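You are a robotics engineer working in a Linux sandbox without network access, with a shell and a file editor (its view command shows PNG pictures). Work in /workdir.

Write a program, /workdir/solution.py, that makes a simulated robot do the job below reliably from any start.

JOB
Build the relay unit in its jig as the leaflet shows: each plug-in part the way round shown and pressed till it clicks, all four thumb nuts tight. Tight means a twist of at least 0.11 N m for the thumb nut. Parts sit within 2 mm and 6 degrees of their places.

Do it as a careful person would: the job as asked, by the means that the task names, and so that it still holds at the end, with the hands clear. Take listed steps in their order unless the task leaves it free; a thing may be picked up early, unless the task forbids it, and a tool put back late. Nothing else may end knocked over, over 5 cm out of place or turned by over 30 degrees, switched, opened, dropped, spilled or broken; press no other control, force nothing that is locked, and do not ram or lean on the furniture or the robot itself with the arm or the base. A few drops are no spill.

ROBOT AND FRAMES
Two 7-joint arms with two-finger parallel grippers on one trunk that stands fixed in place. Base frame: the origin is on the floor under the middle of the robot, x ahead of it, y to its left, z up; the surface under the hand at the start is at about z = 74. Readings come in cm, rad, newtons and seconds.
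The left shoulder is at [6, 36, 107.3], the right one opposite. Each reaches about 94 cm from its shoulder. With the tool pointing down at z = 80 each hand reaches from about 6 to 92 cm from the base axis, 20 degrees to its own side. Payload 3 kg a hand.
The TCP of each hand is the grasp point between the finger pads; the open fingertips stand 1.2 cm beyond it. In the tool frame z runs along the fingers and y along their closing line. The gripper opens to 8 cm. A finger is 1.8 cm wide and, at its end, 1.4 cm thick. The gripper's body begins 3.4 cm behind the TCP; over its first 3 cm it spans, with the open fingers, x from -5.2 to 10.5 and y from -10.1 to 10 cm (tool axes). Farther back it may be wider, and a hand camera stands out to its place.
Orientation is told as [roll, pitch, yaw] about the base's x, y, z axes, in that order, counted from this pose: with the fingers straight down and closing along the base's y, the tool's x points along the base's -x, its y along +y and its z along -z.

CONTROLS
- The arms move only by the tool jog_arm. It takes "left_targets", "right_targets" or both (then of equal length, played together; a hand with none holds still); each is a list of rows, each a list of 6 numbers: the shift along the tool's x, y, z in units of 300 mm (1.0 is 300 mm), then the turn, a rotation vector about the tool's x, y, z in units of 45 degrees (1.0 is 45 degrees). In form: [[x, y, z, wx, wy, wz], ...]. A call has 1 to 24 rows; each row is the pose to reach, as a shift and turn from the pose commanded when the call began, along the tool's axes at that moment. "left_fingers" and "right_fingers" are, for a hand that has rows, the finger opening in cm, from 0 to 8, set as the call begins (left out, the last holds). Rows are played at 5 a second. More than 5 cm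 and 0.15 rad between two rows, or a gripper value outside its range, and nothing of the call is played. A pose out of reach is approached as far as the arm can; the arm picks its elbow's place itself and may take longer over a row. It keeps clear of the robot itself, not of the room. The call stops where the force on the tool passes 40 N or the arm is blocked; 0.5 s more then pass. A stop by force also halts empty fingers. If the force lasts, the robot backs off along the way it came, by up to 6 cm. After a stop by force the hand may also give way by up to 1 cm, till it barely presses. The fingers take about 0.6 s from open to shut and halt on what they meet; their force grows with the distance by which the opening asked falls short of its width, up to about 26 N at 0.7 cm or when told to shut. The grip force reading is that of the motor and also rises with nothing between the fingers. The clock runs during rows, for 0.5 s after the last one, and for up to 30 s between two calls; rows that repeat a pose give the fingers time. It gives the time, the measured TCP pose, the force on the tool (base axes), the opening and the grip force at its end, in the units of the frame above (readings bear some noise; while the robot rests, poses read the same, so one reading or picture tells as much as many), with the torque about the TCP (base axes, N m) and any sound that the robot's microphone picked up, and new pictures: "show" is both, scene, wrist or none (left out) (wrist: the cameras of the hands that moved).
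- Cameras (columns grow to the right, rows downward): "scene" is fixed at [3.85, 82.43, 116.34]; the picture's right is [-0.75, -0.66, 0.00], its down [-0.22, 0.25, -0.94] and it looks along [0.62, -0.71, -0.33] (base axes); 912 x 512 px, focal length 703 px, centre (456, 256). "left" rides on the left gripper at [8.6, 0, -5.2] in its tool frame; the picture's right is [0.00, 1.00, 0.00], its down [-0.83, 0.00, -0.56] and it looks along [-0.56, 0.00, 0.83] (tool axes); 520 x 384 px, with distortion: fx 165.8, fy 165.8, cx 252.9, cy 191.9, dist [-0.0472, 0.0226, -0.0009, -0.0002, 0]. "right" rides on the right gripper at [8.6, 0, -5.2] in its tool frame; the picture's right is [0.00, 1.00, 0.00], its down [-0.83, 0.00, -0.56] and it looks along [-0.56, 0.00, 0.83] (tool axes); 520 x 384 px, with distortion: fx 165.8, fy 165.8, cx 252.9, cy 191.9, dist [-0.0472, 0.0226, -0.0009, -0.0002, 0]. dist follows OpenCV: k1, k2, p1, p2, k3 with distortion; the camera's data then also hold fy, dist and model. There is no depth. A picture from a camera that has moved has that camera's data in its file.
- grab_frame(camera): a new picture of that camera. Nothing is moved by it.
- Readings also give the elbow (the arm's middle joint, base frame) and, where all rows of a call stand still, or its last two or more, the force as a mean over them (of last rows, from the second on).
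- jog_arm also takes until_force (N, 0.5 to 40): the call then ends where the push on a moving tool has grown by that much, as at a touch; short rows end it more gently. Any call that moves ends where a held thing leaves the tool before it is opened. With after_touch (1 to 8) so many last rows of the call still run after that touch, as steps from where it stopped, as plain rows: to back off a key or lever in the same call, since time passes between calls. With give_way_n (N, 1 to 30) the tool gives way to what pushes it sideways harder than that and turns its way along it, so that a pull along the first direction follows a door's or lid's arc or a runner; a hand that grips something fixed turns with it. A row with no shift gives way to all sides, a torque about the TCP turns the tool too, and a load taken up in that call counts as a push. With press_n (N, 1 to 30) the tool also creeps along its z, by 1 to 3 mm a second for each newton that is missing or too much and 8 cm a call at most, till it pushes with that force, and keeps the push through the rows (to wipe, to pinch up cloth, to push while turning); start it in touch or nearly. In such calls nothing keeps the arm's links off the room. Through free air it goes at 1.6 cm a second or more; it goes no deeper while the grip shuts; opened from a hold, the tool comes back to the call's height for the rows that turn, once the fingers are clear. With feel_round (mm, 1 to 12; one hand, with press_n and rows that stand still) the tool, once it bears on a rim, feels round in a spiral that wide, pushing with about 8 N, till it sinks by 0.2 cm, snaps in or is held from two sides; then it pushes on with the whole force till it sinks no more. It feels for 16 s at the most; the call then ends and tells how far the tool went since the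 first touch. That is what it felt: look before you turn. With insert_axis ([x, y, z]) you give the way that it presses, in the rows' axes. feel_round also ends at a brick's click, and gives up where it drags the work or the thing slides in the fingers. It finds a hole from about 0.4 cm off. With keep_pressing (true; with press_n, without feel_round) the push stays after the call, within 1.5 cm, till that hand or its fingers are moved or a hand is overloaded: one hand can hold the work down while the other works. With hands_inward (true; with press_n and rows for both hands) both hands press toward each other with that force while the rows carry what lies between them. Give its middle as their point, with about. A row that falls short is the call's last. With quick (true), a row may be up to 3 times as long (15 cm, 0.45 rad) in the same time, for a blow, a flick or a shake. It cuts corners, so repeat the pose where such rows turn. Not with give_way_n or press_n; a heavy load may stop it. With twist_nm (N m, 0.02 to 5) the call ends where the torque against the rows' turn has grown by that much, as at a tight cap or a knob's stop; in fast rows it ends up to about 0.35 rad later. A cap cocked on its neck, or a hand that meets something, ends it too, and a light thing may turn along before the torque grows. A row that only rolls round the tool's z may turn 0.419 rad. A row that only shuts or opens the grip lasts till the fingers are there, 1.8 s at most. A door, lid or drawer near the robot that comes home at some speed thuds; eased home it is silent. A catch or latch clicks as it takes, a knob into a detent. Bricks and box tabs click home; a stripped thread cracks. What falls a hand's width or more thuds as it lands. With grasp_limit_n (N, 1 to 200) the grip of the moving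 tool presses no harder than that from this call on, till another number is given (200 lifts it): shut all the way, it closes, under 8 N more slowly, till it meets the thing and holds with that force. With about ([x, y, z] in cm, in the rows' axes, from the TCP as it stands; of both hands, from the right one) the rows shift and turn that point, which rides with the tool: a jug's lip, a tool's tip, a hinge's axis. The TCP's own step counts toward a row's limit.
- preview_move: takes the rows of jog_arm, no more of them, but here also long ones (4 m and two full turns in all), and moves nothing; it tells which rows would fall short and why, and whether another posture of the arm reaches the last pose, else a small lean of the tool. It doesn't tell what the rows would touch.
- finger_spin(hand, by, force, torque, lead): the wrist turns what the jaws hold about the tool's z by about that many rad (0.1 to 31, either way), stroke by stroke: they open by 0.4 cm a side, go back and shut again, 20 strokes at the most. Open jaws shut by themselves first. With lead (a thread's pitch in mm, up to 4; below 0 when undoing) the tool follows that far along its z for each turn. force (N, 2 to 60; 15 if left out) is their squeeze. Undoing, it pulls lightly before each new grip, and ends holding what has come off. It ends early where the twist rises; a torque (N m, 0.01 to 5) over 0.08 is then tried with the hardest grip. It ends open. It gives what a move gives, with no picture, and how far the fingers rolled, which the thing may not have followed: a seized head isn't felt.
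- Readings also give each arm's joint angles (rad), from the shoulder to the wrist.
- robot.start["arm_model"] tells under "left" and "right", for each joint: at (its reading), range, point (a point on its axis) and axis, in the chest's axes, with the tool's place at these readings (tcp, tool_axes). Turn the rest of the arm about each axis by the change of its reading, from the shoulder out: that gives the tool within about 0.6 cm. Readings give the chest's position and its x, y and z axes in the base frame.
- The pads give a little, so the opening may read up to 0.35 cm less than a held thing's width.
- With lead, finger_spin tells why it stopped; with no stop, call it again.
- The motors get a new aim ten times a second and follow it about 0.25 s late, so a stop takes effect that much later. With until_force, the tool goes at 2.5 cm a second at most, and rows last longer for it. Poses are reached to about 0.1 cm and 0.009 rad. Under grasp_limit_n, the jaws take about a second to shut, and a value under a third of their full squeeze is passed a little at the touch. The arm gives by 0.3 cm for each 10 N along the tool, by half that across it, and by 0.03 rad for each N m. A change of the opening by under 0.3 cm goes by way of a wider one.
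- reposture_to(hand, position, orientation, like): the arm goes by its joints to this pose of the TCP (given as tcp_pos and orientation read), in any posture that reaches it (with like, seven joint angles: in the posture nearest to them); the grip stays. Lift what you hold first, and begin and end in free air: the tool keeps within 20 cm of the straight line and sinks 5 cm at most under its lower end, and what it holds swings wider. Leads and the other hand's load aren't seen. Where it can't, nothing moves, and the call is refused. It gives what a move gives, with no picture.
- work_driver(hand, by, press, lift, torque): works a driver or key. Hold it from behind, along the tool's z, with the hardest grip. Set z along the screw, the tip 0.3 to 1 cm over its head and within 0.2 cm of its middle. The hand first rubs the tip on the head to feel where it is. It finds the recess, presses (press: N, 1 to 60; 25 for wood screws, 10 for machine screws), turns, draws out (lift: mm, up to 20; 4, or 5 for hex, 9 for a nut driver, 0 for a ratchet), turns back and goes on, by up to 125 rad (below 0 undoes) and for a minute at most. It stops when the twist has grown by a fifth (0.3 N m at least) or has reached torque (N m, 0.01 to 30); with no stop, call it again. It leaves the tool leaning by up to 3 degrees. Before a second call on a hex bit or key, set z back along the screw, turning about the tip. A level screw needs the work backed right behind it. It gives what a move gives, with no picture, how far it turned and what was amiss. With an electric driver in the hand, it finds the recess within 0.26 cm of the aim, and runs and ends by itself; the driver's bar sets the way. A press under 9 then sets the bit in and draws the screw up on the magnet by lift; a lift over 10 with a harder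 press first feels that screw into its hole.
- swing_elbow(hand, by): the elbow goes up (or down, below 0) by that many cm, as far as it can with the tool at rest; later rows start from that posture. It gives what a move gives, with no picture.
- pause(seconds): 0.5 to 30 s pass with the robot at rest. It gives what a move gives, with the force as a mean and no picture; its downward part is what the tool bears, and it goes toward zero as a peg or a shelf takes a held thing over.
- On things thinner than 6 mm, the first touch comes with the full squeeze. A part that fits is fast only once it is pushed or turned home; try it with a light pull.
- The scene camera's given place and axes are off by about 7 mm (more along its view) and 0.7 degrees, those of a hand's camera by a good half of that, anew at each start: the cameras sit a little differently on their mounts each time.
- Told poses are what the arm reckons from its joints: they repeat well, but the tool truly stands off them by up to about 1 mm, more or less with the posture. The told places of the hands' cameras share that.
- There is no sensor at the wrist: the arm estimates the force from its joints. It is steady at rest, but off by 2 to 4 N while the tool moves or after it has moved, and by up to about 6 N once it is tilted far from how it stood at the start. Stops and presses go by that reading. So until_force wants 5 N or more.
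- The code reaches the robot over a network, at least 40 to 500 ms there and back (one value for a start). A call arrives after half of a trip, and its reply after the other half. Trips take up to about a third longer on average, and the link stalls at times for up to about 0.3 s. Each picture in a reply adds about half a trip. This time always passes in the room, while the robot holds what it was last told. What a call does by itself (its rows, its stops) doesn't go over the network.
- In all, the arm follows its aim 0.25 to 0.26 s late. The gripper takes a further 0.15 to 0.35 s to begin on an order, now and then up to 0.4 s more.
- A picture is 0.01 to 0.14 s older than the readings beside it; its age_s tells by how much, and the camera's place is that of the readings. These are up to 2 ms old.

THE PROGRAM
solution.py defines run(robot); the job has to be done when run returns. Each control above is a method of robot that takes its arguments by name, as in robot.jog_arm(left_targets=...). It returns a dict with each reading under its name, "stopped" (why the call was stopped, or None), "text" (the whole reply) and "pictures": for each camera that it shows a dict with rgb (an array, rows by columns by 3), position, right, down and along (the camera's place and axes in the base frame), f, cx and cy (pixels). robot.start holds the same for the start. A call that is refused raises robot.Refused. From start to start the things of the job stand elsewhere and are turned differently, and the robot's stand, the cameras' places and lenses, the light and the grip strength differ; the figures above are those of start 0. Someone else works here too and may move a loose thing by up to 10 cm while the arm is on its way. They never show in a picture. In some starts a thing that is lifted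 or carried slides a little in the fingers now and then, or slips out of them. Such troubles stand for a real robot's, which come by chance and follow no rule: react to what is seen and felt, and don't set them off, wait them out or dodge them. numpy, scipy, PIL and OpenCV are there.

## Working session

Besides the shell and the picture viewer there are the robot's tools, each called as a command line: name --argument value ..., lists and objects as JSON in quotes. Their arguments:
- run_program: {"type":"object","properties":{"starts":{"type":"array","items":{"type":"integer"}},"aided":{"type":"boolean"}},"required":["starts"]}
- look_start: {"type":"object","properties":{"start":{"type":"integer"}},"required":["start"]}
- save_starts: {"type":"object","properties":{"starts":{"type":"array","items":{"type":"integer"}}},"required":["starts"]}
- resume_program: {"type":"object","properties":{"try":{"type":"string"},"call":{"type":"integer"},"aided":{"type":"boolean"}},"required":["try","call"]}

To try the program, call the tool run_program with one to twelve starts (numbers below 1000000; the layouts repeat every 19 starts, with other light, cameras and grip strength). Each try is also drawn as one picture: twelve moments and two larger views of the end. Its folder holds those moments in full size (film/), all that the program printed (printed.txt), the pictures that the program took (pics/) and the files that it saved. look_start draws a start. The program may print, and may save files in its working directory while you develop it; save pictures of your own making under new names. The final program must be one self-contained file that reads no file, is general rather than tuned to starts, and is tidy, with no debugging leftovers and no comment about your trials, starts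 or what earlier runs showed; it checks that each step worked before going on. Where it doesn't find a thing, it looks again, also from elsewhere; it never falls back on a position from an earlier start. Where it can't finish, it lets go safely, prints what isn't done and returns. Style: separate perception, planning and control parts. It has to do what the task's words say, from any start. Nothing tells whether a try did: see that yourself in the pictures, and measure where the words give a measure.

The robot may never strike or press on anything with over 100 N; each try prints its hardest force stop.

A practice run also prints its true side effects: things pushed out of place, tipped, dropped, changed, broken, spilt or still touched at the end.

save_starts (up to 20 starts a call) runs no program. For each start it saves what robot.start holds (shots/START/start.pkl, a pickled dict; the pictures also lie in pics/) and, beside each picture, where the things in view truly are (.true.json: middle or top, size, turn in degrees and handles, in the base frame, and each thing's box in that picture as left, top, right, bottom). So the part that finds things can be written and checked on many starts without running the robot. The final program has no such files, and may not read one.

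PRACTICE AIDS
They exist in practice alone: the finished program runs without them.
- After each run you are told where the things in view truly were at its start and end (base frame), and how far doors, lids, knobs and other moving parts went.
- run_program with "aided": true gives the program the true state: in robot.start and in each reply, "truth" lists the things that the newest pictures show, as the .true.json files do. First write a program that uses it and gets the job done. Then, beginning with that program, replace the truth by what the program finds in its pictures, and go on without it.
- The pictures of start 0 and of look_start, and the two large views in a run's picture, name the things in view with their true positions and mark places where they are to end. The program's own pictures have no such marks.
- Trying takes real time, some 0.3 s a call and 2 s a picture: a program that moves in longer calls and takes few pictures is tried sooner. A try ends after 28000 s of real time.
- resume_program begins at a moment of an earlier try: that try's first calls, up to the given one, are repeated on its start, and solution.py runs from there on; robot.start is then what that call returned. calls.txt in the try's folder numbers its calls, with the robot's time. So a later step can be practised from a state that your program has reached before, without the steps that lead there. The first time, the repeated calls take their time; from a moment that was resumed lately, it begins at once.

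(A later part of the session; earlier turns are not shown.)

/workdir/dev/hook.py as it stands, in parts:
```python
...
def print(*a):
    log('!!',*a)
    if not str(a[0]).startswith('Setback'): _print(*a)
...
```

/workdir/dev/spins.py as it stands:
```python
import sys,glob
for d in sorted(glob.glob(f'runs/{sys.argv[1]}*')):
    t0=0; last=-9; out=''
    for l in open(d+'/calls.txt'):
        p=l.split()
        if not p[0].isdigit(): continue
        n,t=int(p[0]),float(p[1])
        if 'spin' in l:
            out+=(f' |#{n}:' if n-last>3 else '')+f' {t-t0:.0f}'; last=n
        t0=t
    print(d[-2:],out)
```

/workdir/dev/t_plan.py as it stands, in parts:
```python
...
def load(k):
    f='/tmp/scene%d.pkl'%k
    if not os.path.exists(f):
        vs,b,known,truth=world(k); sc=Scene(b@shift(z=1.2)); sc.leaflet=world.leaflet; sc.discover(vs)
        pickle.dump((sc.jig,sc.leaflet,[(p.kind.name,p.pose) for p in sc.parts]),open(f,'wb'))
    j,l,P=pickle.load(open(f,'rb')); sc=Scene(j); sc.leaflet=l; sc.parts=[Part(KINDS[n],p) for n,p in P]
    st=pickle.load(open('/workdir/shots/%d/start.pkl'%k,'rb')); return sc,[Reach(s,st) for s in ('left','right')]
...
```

run_program --starts '[83,84,85,86,87,88,89,90,91,92,93,94]' --aided false

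```text
start 83: the program ran to its end; ended at 1605 s after 577 calls; force stops 0; side effects: none; picture: runs/043_start83/film.png
truly, at the start (base frame, cm): main board middle [84.3, 18.1, 76.2], turned 158.0 degrees; long spacer middle [74.3, 1.9, 76.0], turned 64.0 degrees; long spacer middle [43.0, -8.4, 76.0], turned 167.0 degrees; long spacer middle [64.8, -17.9, 76.0], turned -172.0 degrees; long spacer middle [54.3, -18.9, 76.0], turned -97.0 degrees; guard cover middle [67.5, -30.8, 76.0], turned -96.0 degrees; plug-in relay middle [43.4, 17.8, 75.5], turned -158.0 degrees; plug-in relay middle [61.4, 33.4, 75.5], turned -179.0 degrees; plug-in relay middle [71.8, -3.9, 75.5], turned -43.0 degrees; plug-in relay middle [51.9, 30.7, 75.5], turned -94.0 degrees; red fuse middle [69.8, 10.7, 75.3], turned 49.0 degrees; yellow fuse middle [72.4, -9.4, 75.3], turned -136.0 degrees; logic card middle [55.8, 17.6, 76.2], turned -90.0 degrees; power converter middle [31.4, 22.1, 75.3], turned -125.0 degrees; terminal plug middle [48.3, -9.9, 75.2], turned -140.0 degrees; terminal plug middle [46.4, 7.2, 75.2], turned 95.0 degrees
truly, at the end (base frame, cm): main board middle [60.3, -6.0, 77.5], turned -90.0 degrees; long spacer middle [55.6, -13.8, 78.2], turned -99.0 degrees; long spacer middle [55.7, 1.8, 78.2], turned 102.0 degrees; long spacer middle [64.8, 1.1, 78.2], turned 108.0 degrees; long spacer middle [64.9, -13.1, 78.2], turned -65.0 degrees; guard cover middle [60.3, -6.0, 81.2], turned -90.0 degrees; plug-in relay middle [63.4, -10.5, 78.0], turned -90.0 degrees; plug-in relay middle [63.4, -4.5, 78.0], turned -90.0 degrees; plug-in relay middle [63.4, -7.5, 78.0], turned -90.0 degrees; plug-in relay middle [63.4, -1.5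, 78.0], turned -90.0 degrees; red fuse middle [59.5, -2.3, 77.8], turned 90.0 degrees; yellow fuse middle [59.5, 0.4, 77.8], turned -91.0 degrees; logic card middle [59.5, -9.6, 78.2], turned -90.0 degrees; power converter middle [59.5, -12.5, 77.8], turned -90.0 degrees; terminal plug middle [55.9, -9.2, 77.7], turned -90.0 degrees; terminal plug middle [55.9, -2.8, 77.7], turned -90.0 degrees
Setback: the thumb nut is no longer where it was.
The relay unit is built.

start 84: the program ran to its end; ended at 1969 s after 770 calls; force stops 0; side effects: none; picture: runs/043_start84/film.png
truly, at the start (base frame, cm): main board middle [93.0, 23.0, 75.5], turned 89.0 degrees; long spacer middle [79.1, 9.7, 76.0], turned 89.0 degrees; long spacer middle [78.3, -8.5, 76.0], turned -38.0 degrees; long spacer middle [71.4, -19.5, 76.0], turned 90.0 degrees; long spacer middle [51.6, -5.6, 76.0], turned -63.0 degrees; guard cover middle [61.0, -42.2, 75.3], turned 174.0 degrees; plug-in relay middle [54.5, 10.5, 75.5], turned 40.0 degrees; plug-in relay middle [78.0, 6.0, 75.5], turned 166.0 degrees; plug-in relay middle [70.5, 24.6, 75.8], turned 79.0 degrees; plug-in relay middle [51.5, 34.0, 75.0], turned 0.0 degrees; red fuse middle [73.0, 12.1, 75.3], turned 69.0 degrees; yellow fuse middle [44.5, 22.3, 75.3], turned -108.0 degrees; logic card middle [60.8, 22.6, 76.2], turned -90.0 degrees; power converter middle [53.9, 3.7, 75.3], turned 89.0 degrees; terminal plug middle [79.4, 16.0, 75.2], turned -149.0 degrees; terminal plug middle [44.4, 29.1, 75.2], turned 56.0 degrees
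truly, at the end (base frame, cm): main board middle [65.3, -1.0, 77.5], turned -90.0 degrees; long spacer middle [60.6, -8.8, 78.2], turned -51.0 degrees; long spacer middle [69.8, -8.1, 78.2], turned 133.0 degrees; long spacer middle [60.6, 6.8, 78.2], turned 161.0 degrees; guard cover middle [65.2, -1.0, 81.2], turned -90.0 degrees; plug-in relay middle [68.4, -2.5, 78.0], turned -90.0 degrees; plug-in relay middle [68.4, -5.5, 78.0], turned -90.0 degrees; plug-in relay middle [68.4, 3.5, 78.0], turned -90.0 degrees; plug-in relay middle [68.4, 0.5, 78.0], turned -90.0 degrees; red fuse middle [64.5, 2.7, 77.8], turned 90.0 degrees; yellow fuse middle [64.5, 5.4, 77.8], turned -90.0 degrees; logic card middle [64.5, -4.6, 78.2], turned -90.0 degrees; power converter middle [64.5, -7.5, 77.8], turned -90.0 degrees; terminal plug middle [60.9, 2.2, 77.7], turned -90.0 degrees; terminal plug middle [60.9, -4.2, 77.7], turned -90.0 degrees; thumb nut middle [60.7, -8.8, 81.1], turned 155.0 degrees
Setback: the relay lies otherwise than it seemed.
Setback: stopped in row 5 (right hand): the held thing left the tool.
Setback: stopped in row 16 (right hand): the held thing left the tool.
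The relay unit is built.

start 85: the program ran to its end; ended at 1745 s after 640 calls; force stops 0; side effects: none; picture: runs/043_start85/film.png
truly, at the start (base frame, cm): main board middle [73.8, 20.0, 76.5], turned -90.0 degrees; long spacer middle [43.0, 5.1, 76.0], turned -60.0 degrees; long spacer middle [47.4, -4.8, 76.0], turned -141.0 degrees; long spacer middle [47.6, -45.4, 76.0], turned -28.0 degrees; long spacer middle [51.0, -37.1, 76.5], turned -168.0 degrees; guard cover middle [66.8, -38.4, 75.9], turned -3.0 degrees; plug-in relay middle [45.6, 13.3, 74.6], turned -124.0 degrees; plug-in relay middle [69.5, 35.6, 75.5], turned 76.0 degrees; plug-in relay middle [87.4, 15.0, 75.5], turned 126.0 degrees; plug-in relay middle [64.1, 8.8, 75.5], turned -90.0 degrees; red fuse middle [32.7, 4.9, 75.3], turned -31.0 degrees; yellow fuse middle [65.9, 20.9, 74.4], turned -12.0 degrees; logic card middle [55.8, 17.6, 76.2], turned -90.0 degrees; power converter middle [64.4, -18.7, 75.3], turned -37.0 degrees; terminal plug middle [73.6, 2.0, 75.2], turned -146.0 degrees; terminal plug middle [61.8, 35.1, 75.2], turned 54.0 degrees
truly, at the end (base frame, cm): main board middle [60.3, -6.0, 77.5], turned -90.0 degrees; long spacer middle [55.8, 1.8, 78.2], turned -36.0 degrees; long spacer middle [64.9, 1.0, 78.2], turned -82.0 degrees; long spacer middle [55.6, -13.8, 78.2], turned -124.0 degrees; long spacer middle [64.8, -13.1, 78.2], turned -63.0 degrees; guard cover middle [60.3, -5.9, 81.2], turned -90.0 degrees; plug-in relay middle [63.4, -7.5, 78.0], turned -90.0 degrees; plug-in relay middle [63.4, -4.5, 78.0], turned -90.0 degrees; plug-in relay middle [63.4, -10.5, 78.0], turned -90.0 degrees; plug-in relay middle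 [63.4, -1.5, 78.0], turned -90.0 degrees; red fuse middle [59.5, -2.3, 77.8], turned 90.0 degrees; yellow fuse middle [59.5, 0.4, 77.8], turned 90.0 degrees; logic card middle [59.5, -9.6, 78.2], turned -90.0 degrees; power converter middle [59.5, -12.5, 77.8], turned -89.0 degrees; terminal plug middle [55.9, -9.2, 77.7], turned -90.0 degrees; terminal plug middle [55.9, -2.8, 77.7], turned -90.0 degrees
The relay unit is built.

start 86: the program ran to its end; ended at 1638 s after 547 calls; force stops 0; side effects: none; picture: runs/043_start86/film.png
truly, at the start (base frame, cm): main board middle [74.6, 26.9, 76.4], turned -170.0 degrees; long spacer middle [64.6, -28.2, 76.0], turned 137.0 degrees; long spacer middle [55.3, -34.5, 76.0], turned -51.0 degrees; long spacer middle [71.0, -2.7, 76.0], turned 20.0 degrees; long spacer middle [75.3, -19.6, 76.0], turned 88.0 degrees; guard cover middle [65.3, -15.8, 76.0], turned 92.0 degrees; plug-in relay middle [47.0, 13.6, 75.5], turned -76.0 degrees; plug-in relay middle [61.5, 45.0, 75.5], turned -180.0 degrees; plug-in relay middle [72.4, 6.4, 75.5], turned 110.0 degrees; plug-in relay middle [34.7, 21.5, 75.5], turned 13.0 degrees; red fuse middle [58.3, 25.1, 75.8], turned 85.0 degrees; yellow fuse middle [51.4, 12.1, 75.3], turned -139.0 degrees; logic card middle [55.8, 27.6, 76.2], turned -90.0 degrees; power converter middle [50.5, 3.0, 75.3], turned -131.0 degrees; terminal plug middle [70.6, 14.8, 75.2], turned 176.0 degrees; terminal plug middle [39.1, 40.7, 75.2], turned -95.0 degrees
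truly, at the end (base frame, cm): main board middle [60.4, 3.9, 77.5], turned -90.0 degrees; long spacer middle [55.7, 11.8, 78.2], turned 174.0 degrees; long spacer middle [55.7, -3.8, 78.2], turned -175.0 degrees; long spacer middle [64.9, 11.1, 78.2], turned 57.0 degrees; long spacer middle [64.9, -3.1, 78.2], turned 162.0 degrees; guard cover middle [60.3, 4.0, 81.2], turned -90.0 degrees; plug-in relay middle [63.5, 8.4, 78.0], turned -90.0 degrees; plug-in relay middle [63.5, 5.4, 78.0], turned -90.0 degrees; plug-in relay middle [63.5, -0.6, 78.0], turned -90.0 degrees; plug-in relay middle [63.5, 2.4, 78.0], turned -90.0 degrees; red fuse middle [59.6, 7.6, 77.8], turned 90.0 degrees; yellow fuse middle [59.6, 10.3, 77.8], turned 90.0 degrees; logic card middle [59.6, 0.3, 78.2], turned -90.0 degrees; power converter middle [59.6, -2.6, 77.8], turned -90.0 degrees; terminal plug middle [56.0, 7.1, 77.7], turned -91.0 degrees; terminal plug middle [56.0, 0.7, 77.7], turned -90.0 degrees
The relay unit is built.

start 87: the program ran to its end; ended at 2057 s after 760 calls; force stops 0; side effects: none; picture: runs/043_start87/film.png
truly, at the start (base frame, cm): main board middle [69.4, 26.0, 76.5], turned 50.0 degrees; long spacer middle [62.8, -18.3, 74.7], turned -91.0 degrees; long spacer middle [44.0, -47.2, 76.0], turned 93.0 degrees; long spacer middle [45.3, -42.8, 76.0], turned 112.0 degrees; long spacer middle [66.6, -19.6, 76.0], turned -178.0 degrees; guard cover middle [66.8, -32.0, 76.0], turned -90.0 degrees; plug-in relay middle [53.8, 20.7, 76.0], turned 107.0 degrees; plug-in relay middle [69.7, -12.7, 75.5], turned -178.0 degrees; plug-in relay middle [47.3, 3.8, 75.5], turned 54.0 degrees; plug-in relay middle [48.5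, -1.1, 75.5], turned -84.0 degrees; red fuse middle [73.2, -3.5, 75.3], turned -155.0 degrees; yellow fuse middle [43.2, 9.5, 75.3], turned -65.0 degrees; logic card middle [55.8, 17.6, 76.2], turned -90.0 degrees; power converter middle [72.4, 1.5, 75.3], turned 142.0 degrees; terminal plug middle [37.9, 6.7, 75.2], turned 56.0 degrees; terminal plug middle [46.3, -9.4, 75.2], turned -130.0 degrees
truly, at the end (base frame, cm): main board middle [60.4, -6.0, 77.5], turned -90.0 degrees; long spacer middle [55.7, -13.7, 78.2], turned 135.0 degrees; long spacer middle [55.7, 1.9, 78.2], turned 121.0 degrees; long spacer middle [64.9, -13.1, 78.2], turned -159.0 degrees; long spacer middle [64.9, 1.1, 78.2], turned 167.0 degrees; guard cover middle [60.3, -6.0, 81.2], turned -90.0 degrees; plug-in relay middle [63.5, -7.5, 78.0], turned -90.0 degrees; plug-in relay middle [63.5, -1.5, 78.0], turned -90.0 degrees; plug-in relay middle [63.5, -4.5, 78.0], turned -90.0 degrees; plug-in relay middle [63.4, -10.5, 78.0], turned -91.0 degrees; red fuse middle [59.6, -2.3, 77.8], turned 90.0 degrees; yellow fuse middle [59.6, 0.4, 77.8], turned -90.0 degrees; logic card middle [59.6, -9.6, 78.2], turned -90.0 degrees; power converter middle [59.5, -12.5, 77.8], turned -90.0 degrees; terminal plug middle [56.0, -9.2, 77.7], turned -90.0 degrees; terminal plug middle [56.0, -2.8, 77.7], turned -90.0 degrees
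Setback: stopped in row 12 (left hand): the held thing left the tool.
Setback: stopped in row 17 (right hand): the held thing left the tool.
Setback: the thumb nut slipped out of the fingers.
The relay unit is built.

start 88: the program ran to its end; ended at 1584 s after 581 calls; force stops 0; side effects: none; picture: runs/043_start88/film.png
truly, at the start (base frame, cm): main board middle [85.5, 17.2, 76.1], turned 15.0 degrees; long spacer middle [61.8, -35.3, 76.0], turned -67.0 degrees; long spacer middle [44.7, -5.3, 76.0], turned -125.0 degrees; long spacer middle [71.7, -31.1, 76.0], turned -114.0 degrees; long spacer middle [47.7, -1.0, 76.0], turned 105.0 degrees; guard cover middle [36.4, -29.1, 75.0], turned -88.0 degrees; plug-in relay middle [52.8, 8.2, 75.5], turned 56.0 degrees; plug-in relay middle [40.3, 1.2, 75.5], turned 162.0 degrees; plug-in relay middle [77.1, 33.5, 75.5], turned -84.0 degrees; plug-in relay middle [72.6, 8.4, 75.5], turned -22.0 degrees; red fuse middle [42.8, 12.2, 75.3], turned 165.0 degrees; yellow fuse middle [51.3, -11.3, 75.3], turned -41.0 degrees; logic card middle [55.8, 17.6, 76.2], turned -90.0 degrees; power converter middle [47.3, 5.1, 75.3], turned -139.0 degrees; terminal plug middle [34.9, -1.5, 75.2], turned 76.0 degrees; terminal plug middle [60.6, 8.5, 74.7], turned -23.0 degrees
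truly, at the end (base frame, cm): main board middle [60.3, -6.0, 77.5], turned -90.0 degrees; long spacer middle [64.9, -13.1, 78.2], turned -75.0 degrees; long spacer middle [55.7, 1.8, 78.2], turned 55.0 degrees; long spacer middle [64.9, 1.1, 78.2], turned -40.0 degrees; long spacer middle [55.7, -13.8, 78.2], turned -118.0 degrees; guard cover middle [60.3, -6.0, 81.2], turned -90.0 degrees; plug-in relay middle [63.5, -10.5, 78.0], turned -90.0 degrees; plug-in relay middle [63.4, -7.5, 78.0], turned -90.0 degrees; plug-in relay middle [63.4, -4.5, 78.0], turned -90.0 degrees; plug-in relay middle [63.4, -1.5, 78.0], turned -90.0 degrees; red fuse middle [59.5, -2.3, 77.8], turned 90.0 degrees; yellow fuse middle [59.5, 0.4, 77.8], turned -90.0 degrees; logic card middle [59.5, -9.6, 78.2], turned -90.0 degrees; power converter middle [59.6, -12.5, 77.8], turned -90.0 degrees; terminal plug middle [55.9, -2.8, 77.7], turned -90.0 degrees; terminal plug middle [55.9, -9.2, 77.7], turned -90.0 degrees
The relay unit is built.

start 89: the program ran to its end; ended at 1943 s after 713 calls; force stops 0; side effects: none; picture: runs/043_start89/film.png
truly, at the start (base frame, cm): main board middle [90.0, 34.7, 76.2], turned 107.0 degrees; long spacer middle [59.0, 6.3, 76.0], turned 12.0 degrees; long spacer middle [58.5, -12.1, 76.0], turned 52.0 degrees; long spacer middle [84.2, -25.0, 76.0], turned -63.0 degrees; long spacer middle [65.6, -24.0, 76.5], turned 97.0 degrees; guard cover middle [75.4, -30.7, 76.0], turned 88.0 degrees; plug-in relay middle [63.5, 19.4, 76.0], turned -90.0 degrees; plug-in relay middle [76.8, 39.9, 75.5], turned 99.0 degrees; plug-in relay middle [69.3, 18.2, 76.0], turned -176.0 degrees; plug-in relay middle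 [80.9, -1.1, 75.5], turned 45.0 degrees; red fuse middle [55.7, 15.8, 74.4], turned 39.0 degrees; yellow fuse middle [51.3, 3.3, 75.3], turned -131.0 degrees; logic card middle [65.8, 22.6, 76.2], turned -90.0 degrees; power converter middle [72.3, 39.6, 75.3], turned 154.0 degrees; terminal plug middle [78.8, 15.8, 75.2], turned -86.0 degrees; terminal plug middle [53.0, 24.1, 75.2], turned -12.0 degrees
truly, at the end (base frame, cm): main board middle [70.4, -0.9, 77.5], turned -90.0 degrees; long spacer middle [65.7, 6.8, 78.2], turned 84.0 degrees; long spacer middle [75.0, 6.1, 78.2], turned 170.0 degrees; long spacer middle [65.8, -8.7, 78.2], turned 105.0 degrees; long spacer middle [74.9, -8.0, 78.2], turned -112.0 degrees; guard cover middle [70.3, -1.0, 81.2], turned -90.0 degrees; plug-in relay middle [73.5, -5.4, 78.0], turned -90.0 degrees; plug-in relay middle [73.5, -2.4, 78.0], turned -90.0 degrees; plug-in relay middle [73.5, 3.6, 78.0], turned -90.0 degrees; plug-in relay middle [73.5, 0.6, 78.0], turned -90.0 degrees; red fuse middle [69.6, 2.8, 77.8], turned -90.0 degrees; yellow fuse middle [69.6, 5.5, 77.8], turned -90.0 degrees; logic card middle [69.6, -4.5, 78.2], turned -90.0 degrees; power converter middle [69.6, -7.4, 77.8], turned -91.0 degrees; terminal plug middle [66.0, -4.1, 77.7], turned -90.0 degrees; terminal plug middle [66.0, 2.3, 77.7], turned -90.0 degrees
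Setback: stopped in row 12 (right hand): the held thing left the tool.
The relay unit is built.

start 90: the program ran to its end; ended at 1555 s after 511 calls; force stops 0; side effects: none; picture: runs/043_start90/film.png
truly, at the start (base frame, cm): main board middle [77.1, 30.4, 76.5], turned -105.0 degrees; long spacer middle [73.4, -9.6, 76.0], turned 53.0 degrees; long spacer middle [49.3, -2.7, 76.0], turned 164.0 degrees; long spacer middle [42.8, -35.7, 76.0], turned -175.0 degrees; long spacer middle [42.1, -9.6, 76.0], turned -41.0 degrees; guard cover middle [67.1, -27.7, 76.0], turned 96.0 degrees; plug-in relay middle [65.6, 20.0, 75.7], turned 108.0 degrees; plug-in relay middle [53.4, 39.8, 75.5], turned 77.0 degrees; plug-in relay middle [61.9, 42.0, 75.5], turned 33.0 degrees; plug-in relay middle [45.8, 7.0, 75.5], turned 138.0 degrees; red fuse middle [41.0, 8.8, 75.3], turned 125.0 degrees; yellow fuse middle [74.3, 4.9, 75.3], turned -170.0 degrees; logic card middle [55.8, 22.6, 76.2], turned -90.0 degrees; power converter middle [37.6, -4.2, 75.3], turned 160.0 degrees; terminal plug middle [58.1, 32.3, 75.7], turned 95.0 degrees; terminal plug middle [34.5, 9.7, 75.2], turned -4.0 degrees
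truly, at the end (base frame, cm): main board middle [60.3, -1.1, 77.5], turned -90.0 degrees; long spacer middle [64.9, 6.1, 78.2], turned 114.0 degrees; long spacer middle [64.8, -8.1, 78.2], turned 113.0 degrees; long spacer middle [55.7, -8.9, 78.2], turned 143.0 degrees; long spacer middle [55.7, 6.7, 78.2], turned -155.0 degrees; guard cover middle [60.3, -1.1, 81.2], turned -90.0 degrees; plug-in relay middle [63.4, 3.4, 78.0], turned -90.0 degrees; plug-in relay middle [63.4, -5.6, 78.0], turned -89.0 degrees; plug-in relay middle [63.4, -2.6, 78.0], turned -89.0 degrees; plug-in relay middle [63.4, 0.4, 78.0], turned -89.0 degrees; red fuse middle [59.5, 2.6, 77.8], turned -90.0 degrees; yellow fuse middle [59.5, 5.3, 77.8], turned 90.0 degrees; logic card middle [59.5, -4.7, 78.2], turned -90.0 degrees; power converter middle [59.5, -7.6, 77.8], turned -90.0 degrees; terminal plug middle [55.9, -4.3, 77.7], turned -90.0 degrees; terminal plug middle [55.9, 2.1, 77.7], turned -90.0 degrees
The relay unit is built.

start 91: the program ran to its end; ended at 1671 s after 580 calls; force stops 0; side effects: none; picture: runs/043_start91/film.png
truly, at the start (base frame, cm): main board middle [80.4, 20.2, 76.4], turned -118.0 degrees; long spacer middle [41.4, -23.8, 76.0], turned -155.0 degrees; long spacer middle [70.9, -18.9, 76.0], turned -50.0 degrees; long spacer middle [33.7, -30.3, 76.0], turned -85.0 degrees; long spacer middle [45.2, -26.7, 76.0], turned -19.0 degrees; guard cover middle [65.8, -45.4, 75.6], turned -117.0 degrees; plug-in relay middle [58.1, 8.4, 74.6], turned 119.0 degrees; plug-in relay middle [64.5, 38.4, 75.5], turned -75.0 degrees; plug-in relay middle [75.8, 34.2, 75.5], turned 36.0 degrees; plug-in relay middle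 [33.0, 9.2, 75.5], turned -107.0 degrees; red fuse middle [73.2, -2.9, 75.3], turned 101.0 degrees; yellow fuse middle [47.0, -5.2, 75.3], turned 38.0 degrees; logic card middle [55.8, 17.6, 76.2], turned -90.0 degrees; power converter middle [50.3, 19.5, 75.8], turned -70.0 degrees; terminal plug middle [40.2, 1.3, 75.2], turned -119.0 degrees; terminal plug middle [38.8, -9.5, 75.2], turned 67.0 degrees
truly, at the end (base frame, cm): main board middle [60.4, -6.1, 77.5], turned -90.0 degrees; long spacer middle [55.8, 1.8, 78.2], turned 172.0 degrees; long spacer middle [65.0, 1.1, 78.2], turned -17.0 degrees; long spacer middle [55.7, -13.8, 78.2], turned -104.0 degrees; long spacer middle [64.9, -13.1, 78.2], turned 51.0 degrees; guard cover middle [60.4, -6.0, 81.2], turned -90.0 degrees; plug-in relay middle [63.5, -7.6, 78.0], turned -90.0 degrees; plug-in relay middle [63.5, -1.6, 78.0], turned -90.0 degrees; plug-in relay middle [63.5, -4.6, 78.0], turned -90.0 degrees; plug-in relay middle [63.5, -10.6, 78.0], turned -90.0 degrees; red fuse middle [59.6, -2.4, 77.8], turned 90.0 degrees; yellow fuse middle [59.6, 0.3, 77.8], turned 90.0 degrees; logic card middle [59.6, -9.7, 78.2], turned -90.0 degrees; power converter middle [59.6, -12.6, 77.8], turned -90.0 degrees; terminal plug middle [56.0, -2.9, 77.7], turned -90.0 degrees; terminal plug middle [56.0, -9.3, 77.7], turned -90.0 degrees
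Setback: the relay lies otherwise than it seemed.
The relay unit is built.

start 92: the program ran to its end; ended at 1897 s after 604 calls; force stops 0; side effects: none; picture: runs/043_start92/film.png
truly, at the start (base frame, cm): main board middle [79.4, 17.3, 76.5], turned -67.0 degrees; long spacer middle [64.6, -56.6, 76.0], turned 38.0 degrees; long spacer middle [44.9, -14.3, 76.0], turned -118.0 degrees; long spacer middle [60.2, -49.0, 76.0], turned 175.0 degrees; long spacer middle [50.1, -24.4, 76.0], turned 91.0 degrees; guard cover middle [68.6, -44.1, 75.9], turned 90.0 degrees; plug-in relay middle [47.7, 14.9, 76.0], turned 48.0 degrees; plug-in relay middle [72.9, -1.1, 75.5], turned -30.0 degrees; plug-in relay middle [48.0, 8.0, 76.0], turned -41.0 degrees; plug-in relay middle [38.4, -16.7, 75.5], turned -68.0 degrees; red fuse middle [60.3, 2.4, 75.6], turned -3.0 degrees; yellow fuse middle [66.3, 32.9, 75.3], turned -81.0 degrees; logic card middle [55.8, 12.6, 76.2], turned -90.0 degrees; power converter middle [46.1, -2.6, 75.3], turned -126.0 degrees; terminal plug middle [39.3, -7.0, 75.2], turned 16.0 degrees; terminal plug middle [33.0, 16.6, 75.2], turned 129.0 degrees
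truly, at the end (base frame, cm): main board middle [60.3, -11.1, 77.5], turned -90.0 degrees; long spacer middle [55.7, -18.8, 78.2], turned 41.0 degrees; long spacer middle [64.9, -18.1, 78.2], turned -40.0 degrees; long spacer middle [55.7, -3.2, 78.2], turned 39.0 degrees; guard cover middle [60.3, -10.9, 81.2], turned -90.0 degrees; plug-in relay middle [63.4, -15.6, 78.0], turned -90.0 degrees; plug-in relay middle [63.4, -12.6, 78.0], turned -90.0 degrees; plug-in relay middle [63.5, -9.6, 78.0], turned -90.0 degrees; plug-in relay middle [63.5, -6.6, 78.0], turned -90.0 degrees; red fuse middle [59.6, -7.4, 77.8], turned -90.0 degrees; yellow fuse middle [59.6, -4.7, 77.8], turned -90.0 degrees; logic card middle [59.5, -14.7, 78.2], turned -90.0 degrees; power converter middle [59.5, -17.6, 77.8], turned -90.0 degrees; terminal plug middle [56.0, -7.8, 77.7], turned -90.0 degrees; terminal plug middle [55.9, -14.2, 77.7], turned -90.0 degrees; thumb nut middle [64.9, -3.9, 81.1], turned 146.0 degrees
Setback: stopped in row 14 (right hand): the held thing left the tool.
The relay unit is built.

start 93: the program ran to its end; ended at 1694 s after 592 calls; force stops 0; side effects: none; picture: runs/043_start93/film.png
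truly, at the start (base frame, cm): main board middle [73.8, 25.0, 76.5], turned -90.0 degrees; long spacer middle [48.8, 4.4, 76.0], turned -140.0 degrees; long spacer middle [36.4, -13.6, 76.0], turned -28.0 degrees; long spacer middle [50.7, -33.1, 76.5], turned -47.0 degrees; long spacer middle [61.0, -38.7, 76.0], turned 40.0 degrees; guard cover middle [67.3, -26.1, 76.0], turned -88.0 degrees; plug-in relay middle [84.6, 26.2, 75.5], turned -51.0 degrees; plug-in relay middle [72.8, 6.8, 75.5], turned 146.0 degrees; plug-in relay middle [55.2, 12.9, 75.5], turned -4.0 degrees; plug-in relay middle [44.2, 10.6, 75.5], turned -154.0 degrees; red fuse middle [62.5, 35.6, 75.6], turned -8.0 degrees; yellow fuse middle [41.1, 16.4, 75.3], turned 8.0 degrees; logic card middle [55.8, 22.6, 76.2], turned -90.0 degrees; power converter middle [52.1, 41.3, 75.3], turned 123.0 degrees; terminal plug middle [43.9, -1.6, 75.2], turned -124.0 degrees; terminal plug middle [49.6, -2.1, 75.2], turned 73.0 degrees
truly, at the end (base frame, cm): main board middle [60.4, -1.1, 77.5], turned -90.0 degrees; long spacer middle [65.0, -8.1, 78.2], turned 140.0 degrees; long spacer middle [55.8, -8.8, 78.2], turned 111.0 degrees; long spacer middle [55.8, 6.8, 78.2], turned -52.0 degrees; guard cover middle [60.4, -1.0, 81.2], turned -90.0 degrees; plug-in relay middle [63.5, 3.4, 78.0], turned -90.0 degrees; plug-in relay middle [63.5, -2.6, 78.0], turned -89.0 degrees; plug-in relay middle [63.5, -5.6, 78.0], turned -90.0 degrees; plug-in relay middle [63.5, 0.4, 78.0], turned -90.0 degrees; red fuse middle [59.6, 2.6, 77.8], turned 90.0 degrees; yellow fuse middle [59.6, 5.3, 77.8], turned -90.0 degrees; logic card middle [59.6, -4.7, 78.2], turned -90.0 degrees; power converter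 middle [59.6, -7.6, 77.8], turned -90.0 degrees; terminal plug middle [56.0, 2.1, 77.7], turned -90.0 degrees; terminal plug middle [56.0, -4.3, 77.7], turned -90.0 degrees; thumb nut middle [64.9, 6.1, 81.1], turned -161.0 degrees
Setback: the terminal plug is no longer where it was.
Setback: stopped in row 20 (right hand): the held thing left the tool.
The relay unit is built.

start 94: the program ran to its end; ended at 1828 s after 600 calls; force stops 0; side effects: none; picture: runs/043_start94/film.png
truly, at the start (base frame, cm): main board middle [67.4, 35.5, 75.8], turned -173.0 degrees; long spacer middle [76.8, -20.0, 76.0], turned 54.0 degrees; long spacer middle [80.5, -27.1, 76.0], turned 85.0 degrees; long spacer middle [50.4, -45.0, 76.0], turned -84.0 degrees; long spacer middle [47.1, -22.5, 76.0], turned 14.0 degrees; guard cover middle [71.3, -32.2, 76.0], turned -84.0 degrees; plug-in relay middle [41.8, 6.9, 75.5], turned 21.0 degrees; plug-in relay middle [46.6, 23.0, 75.5], turned 66.0 degrees; plug-in relay middle [77.2, 9.0, 75.5], turned 28.0 degrees; plug-in relay middle [52.2, -11.6, 75.5], turned 143.0 degrees; red fuse middle [56.4, 19.0, 75.8], turned 155.0 degrees; yellow fuse middle [51.7, 1.6, 75.3], turned -125.0 degrees; logic card middle [60.8, 17.6, 76.2], turned -90.0 degrees; power converter middle [49.4, -3.9, 75.3], turned -21.0 degrees; terminal plug middle [72.2, 18.7, 74.7], turned 116.0 degrees; terminal plug middle [52.6, 32.8, 74.7], turned -167.0 degrees
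truly, at the end (base frame, cm): main board middle [65.4, -6.0, 77.5], turned -90.0 degrees; long spacer middle [69.9, 1.2, 78.2], turned 133.0 degrees; long spacer middle [60.7, -13.7, 78.2], turned 148.0 degrees; long spacer middle [69.9, -13.0, 78.2], turned 55.0 degrees; long spacer middle [60.8, 1.9, 78.2], turned -74.0 degrees; guard cover middle [65.3, -5.9, 81.2], turned -90.0 degrees; plug-in relay middle [68.5, -4.5, 78.0], turned -90.0 degrees; plug-in relay middle [68.5, -10.5, 78.0], turned -90.0 degrees; plug-in relay middle [68.5, -7.5, 78.0], turned -90.0 degrees; plug-in relay middle [68.5, -1.5, 78.0], turned -91.0 degrees; red fuse middle [64.6, -2.3, 77.8], turned -90.0 degrees; yellow fuse middle [64.6, 0.4, 77.8], turned -90.0 degrees; logic card middle [64.6, -9.6, 78.2], turned -90.0 degrees; power converter middle [64.6, -12.5, 77.8], turned -90.0 degrees; terminal plug middle [61.0, -9.2, 77.7], turned -90.0 degrees; terminal plug middle [61.0, -2.8, 77.7], turned -90.0 degrees
Setback: the terminal plug lies otherwise than it seemed.
The relay unit is built.
```

```bash
cd /workdir; cat dev/ends.py; python3 dev/ends.py 043; python3 dev/spins.py 043; cmp solution.py backup/solution_final4.py && echo same
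```

```text
import sys,glob,cv2,numpy as np
tiles=[]
for d in sorted(glob.glob(f'runs/{sys.argv[1]}*')):
    p=sorted(glob.glob(d+'/pics/*.png'),key=lambda s:int(s.split('/')[-1].split('_')[0]))[-1]
    a=cv2.imread(p)[:300]
    cv2.putText(a,d.split('_')[-1],(5,20),0,.7,(0,0,255),2)
    tiles.append(a)
while len(tiles)%3: tiles.append(tiles[0]*0)
cv2.imwrite('/tmp/a.png',np.vstack([np.hstack(tiles[i:i+3]) for i in range(0,len(tiles),3)]))
83  |#474: 62 62 16 8 |#503: 62 62 16 16 |#533: 61 62 17 16 |#563: 62 62 17 14
84  |#583: 62 62 16 7 |#615: 61 63 26 7 |#673: 61 62 16 7 |#757: 61 63 16 7
85  |#538: 62 63 16 8 |#567: 62 64 24 7 |#597: 62 64 17 14 |#627: 63 63 17 13
86  |#439: 62 62 25 13 |#472: 63 63 15 15 |#500: 62 62 16 16 |#533: 62 62 17 7
87  |#575: 62 62 16 8 |#635: 62 62 17 14 |#664: 61 62 17 13 |#745: 62 62 16 8
88  |#463: 60 60 16 7 |#491: 60 61 16 6 |#521: 60 61 16 7 |#568: 60 61 16 7
89  |#612: 60 61 16 7 |#641: 60 60 25 7 |#669: 60 61 15 7 |#700: 61 61 16 7
90  |#410: 60 60 23 7 |#438: 60 61 16 6 |#468: 60 61 16 7 |#497: 60 60 16 8
91  |#480: 60 60 16 7 |#508: 60 60 16 6 |#537: 60 61 17 15 |#567: 60 60 16 6
92  |#502: 62 64 17 14 |#532: 63 63 17 8 |#561: 63 63 17 8 |#591: 63 64 16 8
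93  |#490: 62 63 24 7 |#519: 62 62 15 16 |#549: 62 63 15 15 |#578: 62 62 16 15
94  |#496: 62 62 24 13 |#524: 62 62 16 8 |#552: 62 62 15 16 |#586: 62 62 16 7
same
```

View /tmp/a.png

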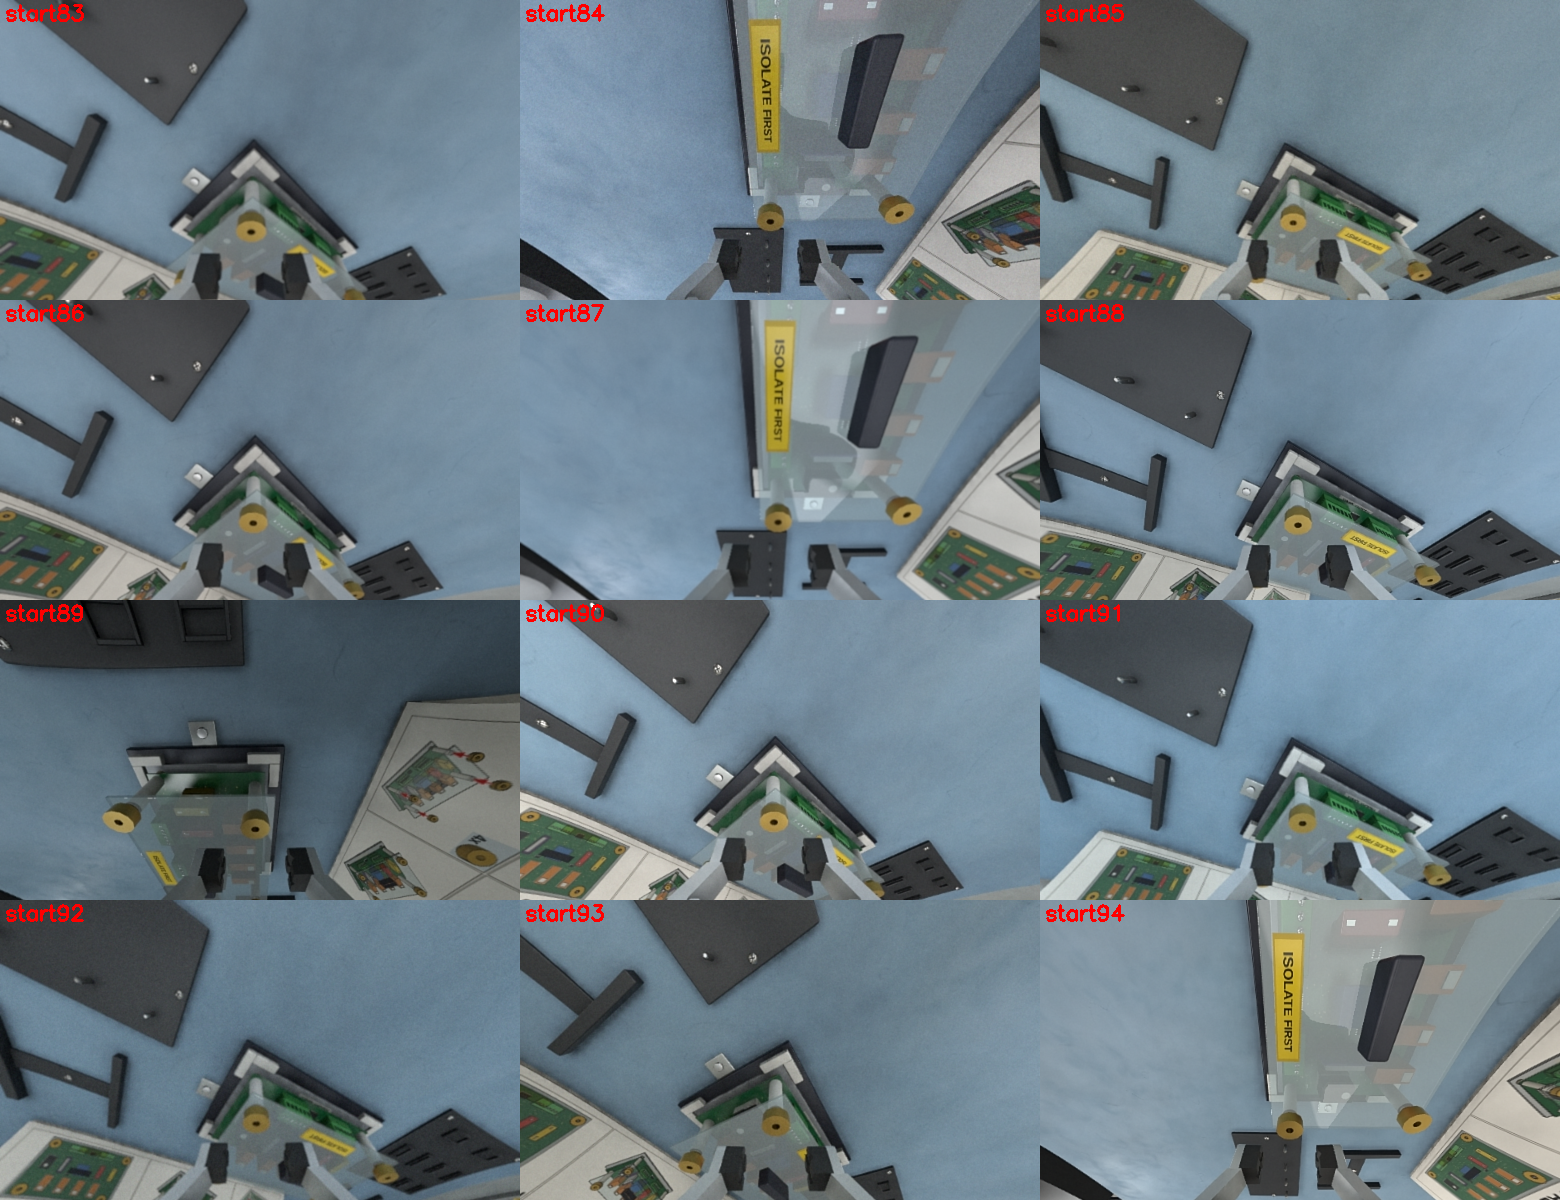

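```bash
cd /workdir; ls runs/043_start84/film; python3 -c "
import cv2,glob
for f in sorted(glob.glob('runs/043_start84/film/*'))[-3:]+['runs/043_start84/film.png']: print(f,cv2.imread(f).shape)"; grep -il "crack" runs/043_*/calls.txt runs/043_*/printed.txt; tail -3 runs/043_start84/calls.txt | cut -c1-200
```

```text
00_0s.png
01_53s.png
02_116s.png
03_190s.png
04_300s.png
05_466s.png
06_641s.png
07_875s.png
08_1096s.png
09_1370s.png
10_1646s.png
11_1969s.png
runs/043_start84/film/09_1370s.png (400, 640, 3)
runs/043_start84/film/10_1646s.png (400, 640, 3)
runs/043_start84/film/11_1969s.png (400, 640, 3)
runs/043_start84/film.png (1000, 1280, 3)
768 1963.1 s grab_frame
769 1963.6 s preview_move
770 1969.1 s jog_arm
```

View /workdir/runs/043_start92/film.png

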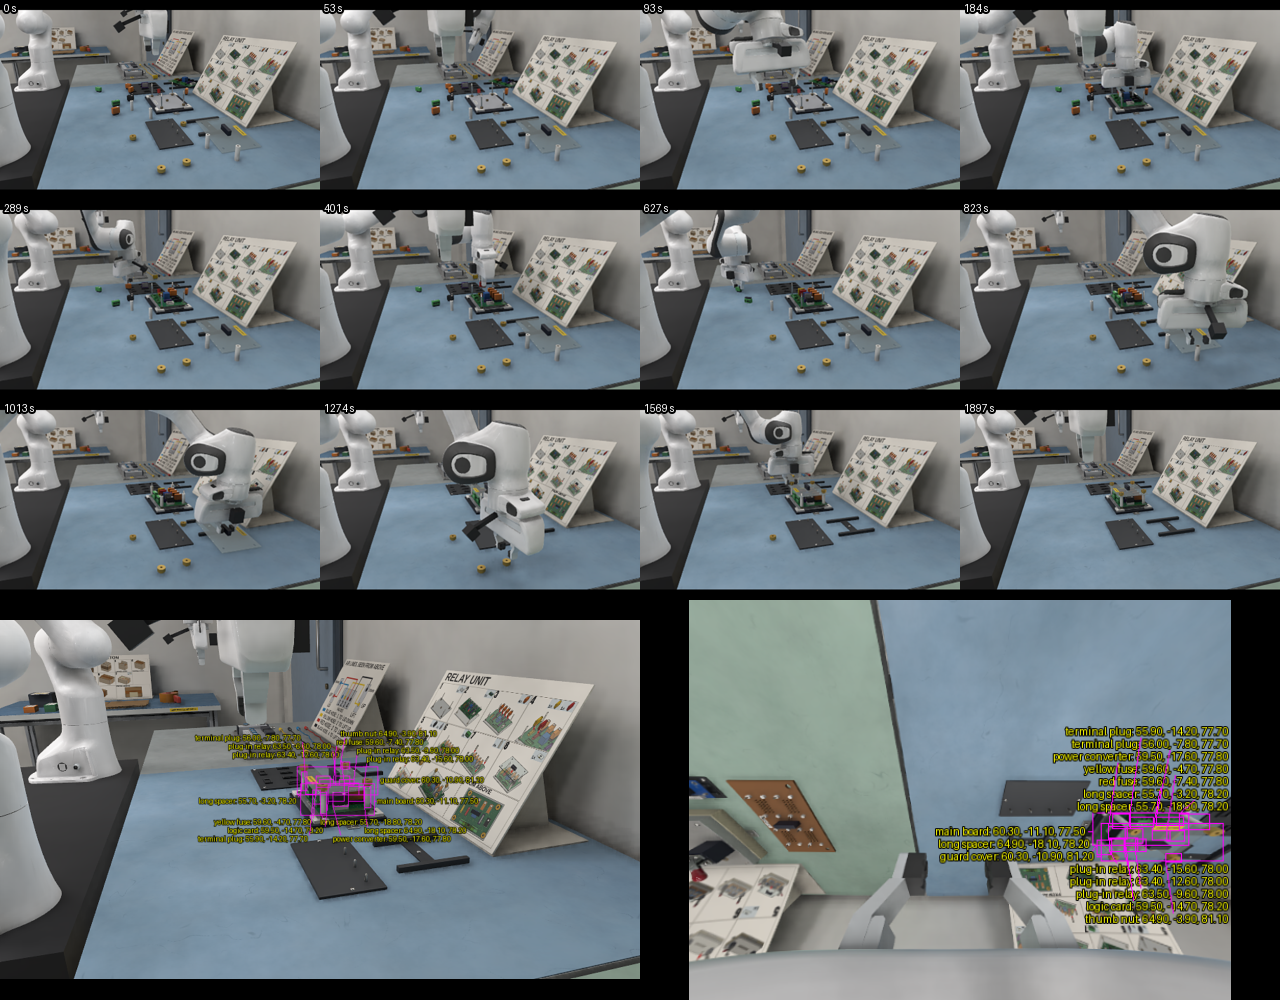

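```bash
cd /workdir; cat > /tmp/t2.py <<'E'
import cv2,glob,json,numpy as np
T=[]
for d in sorted(glob.glob('runs/043_*')):
    a=cv2.imread(sorted(glob.glob(d+'/film/*'))[-1]); a=cv2.resize(a[125:235,255:415],(400,275),interpolation=cv2.INTER_CUBIC)
    cv2.putText(a,d[-2:],(5,20),0,.7,(0,0,255),2); T.append(a)
for s,p in ((84,(69.9,6.1,78.2)),(92,(64.9,-3.9,78.2)),(93,(65,6.1,78.2))):
    best=None
    for f in sorted(glob.glob(f'runs/043_start{s}/pics/*.png'),key=lambda s:int(s.split('/')[-1].split('_')[0]))[-30:]:
        try: j=json.load(open(f[:-4]+'.json'))
        except Exception as e: continue
        v=np.array(p)-np.array(j['position'])*(100 if abs(j['position'][2])<3 else 1); z=v@j['along']
        u=(j['cx']+j['f']*(v@j['right'])/z, j['cy']+j['f']*(v@j['down'])/z)
        if z>0 and 50<u[0]<470 and 40<u[1]<250 and (best is None or np.linalg.norm(v)+v[2]*.9<best[0] and np.hypot(*v[:2])>6) : best=(np.linalg.norm(v)+v[2]*.9,f,u)
    if best:
        a=cv2.resize(cv2.getRectSubPix(cv2.imread(best[1]),(160,110),best[2]),(400,275),interpolation=cv2.INTER_CUBIC); print(best)
    else: a=T[0]*0; print('no camera data',s)
    cv2.putText(a,f'{s} back left',(5,20),0,.7,(0,0,255),2); T.append(a)
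T.append(T[0]*0)
cv2.imwrite('/tmp/a.png',np.vstack([np.hstack(T[i:i+4]) for i in range(0,16,4)]))
E
python3 /tmp/t2.py
```

```text
(np.float64(3.9922892728377413), 'runs/043_start84/pics/666_left.png', (np.float64(253.06149345124285), np.float64(196.72390638679596)))
(np.float64(3.9173688386814476), 'runs/043_start92/pics/551_right.png', (np.float64(251.9530132292026), np.float64(195.89566188880687)))
(np.float64(4.012457883955571), 'runs/043_start93/pics/535_right.png', (np.float64(253.08505213534124), np.float64(197.40881952734782)))
```

View /tmp/a.png

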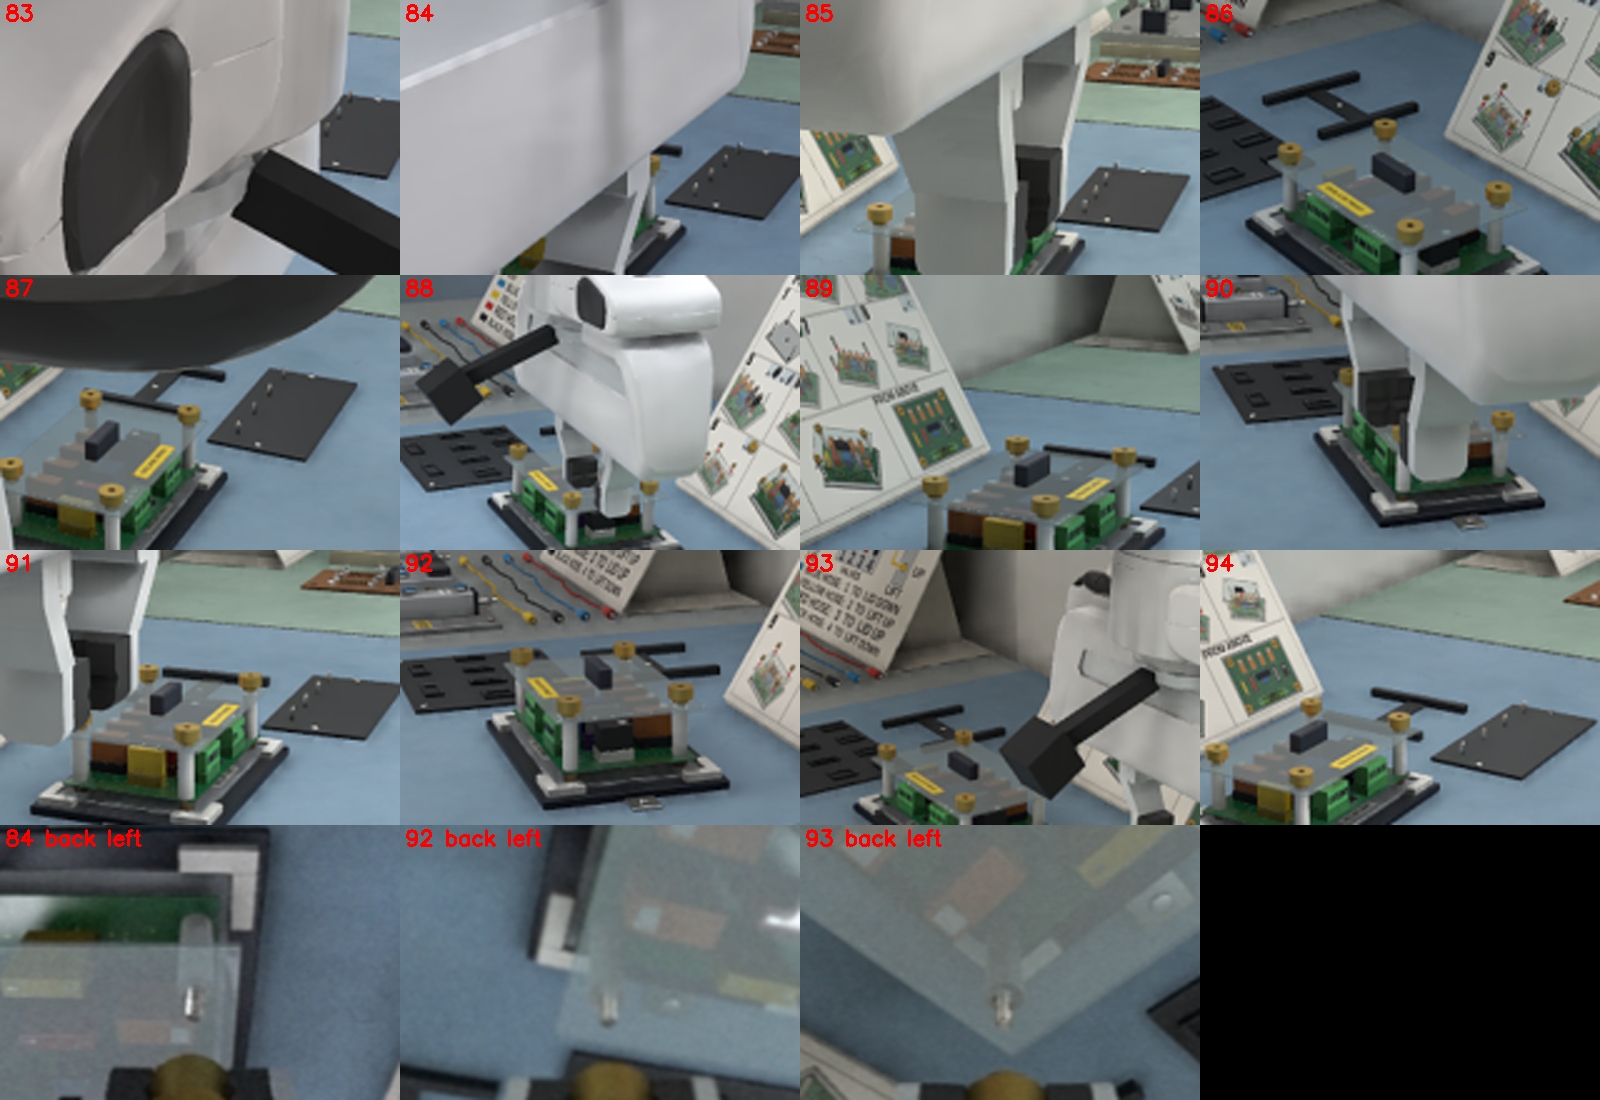

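```bash
cd /workdir; ls runs/043_start88/film | tail -2; tail -4 runs/043_start88/calls.txt; python3 - <<'E'
import cv2,numpy as np
T=[cv2.resize(cv2.imread(f'runs/043_start{s}/film.png')[600:],None,fx=.6,fy=.6,interpolation=cv2.INTER_AREA) for s in (83,84,85,88,90,93)]
for t,s in zip(T,(83,84,85,88,90,93)): cv2.putText(t,str(s),(5,30),0,.8,(0,0,255),2)
cv2.imwrite('/tmp/a.png',np.vstack([np.hstack(T[i:i+2]) for i in (0,2,4)]))
E
grep -n "#" solution.py | grep -v "====" | cut -c1-140
```

```text
10_1390s.png
11_1584s.png
578 1579.1 s jog_arm
579 1579.3 s grab_frame
580 1579.7 s preview_move
581 1584.4 s jog_arm
18:# Geometry
255:# Catalogue. Each thing's frame has the axes of the leaflet's view from above: x to the right,
256:# y to the back. The origin lies under a small part's foot, and on the top face of a plate.
360:# What is fixed to the bench around the jig, told from the point of the bench top under the jig.
388:# The hand, in the tool frame.
410:# Perception
730:                # Against a dark tray, only what is darker still counts.
1153:# Planning
1314:# Fingers that let go spring this much wider for a moment, and can knock a part out of its catch.
1316:# Places of the fingertips on a handle: how deep they reach, and how far beside its middle.
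1725:        # Downhill, the fingertip would lose touch with the part.
1748:# Control
2209:                # The thread is longer than two spins, so an earlier stop doesn't count.
2288:# The job
2295:# For the right hand, and mirrored for the left: point on the bench, distance, yaw and pitch of the tool.
```

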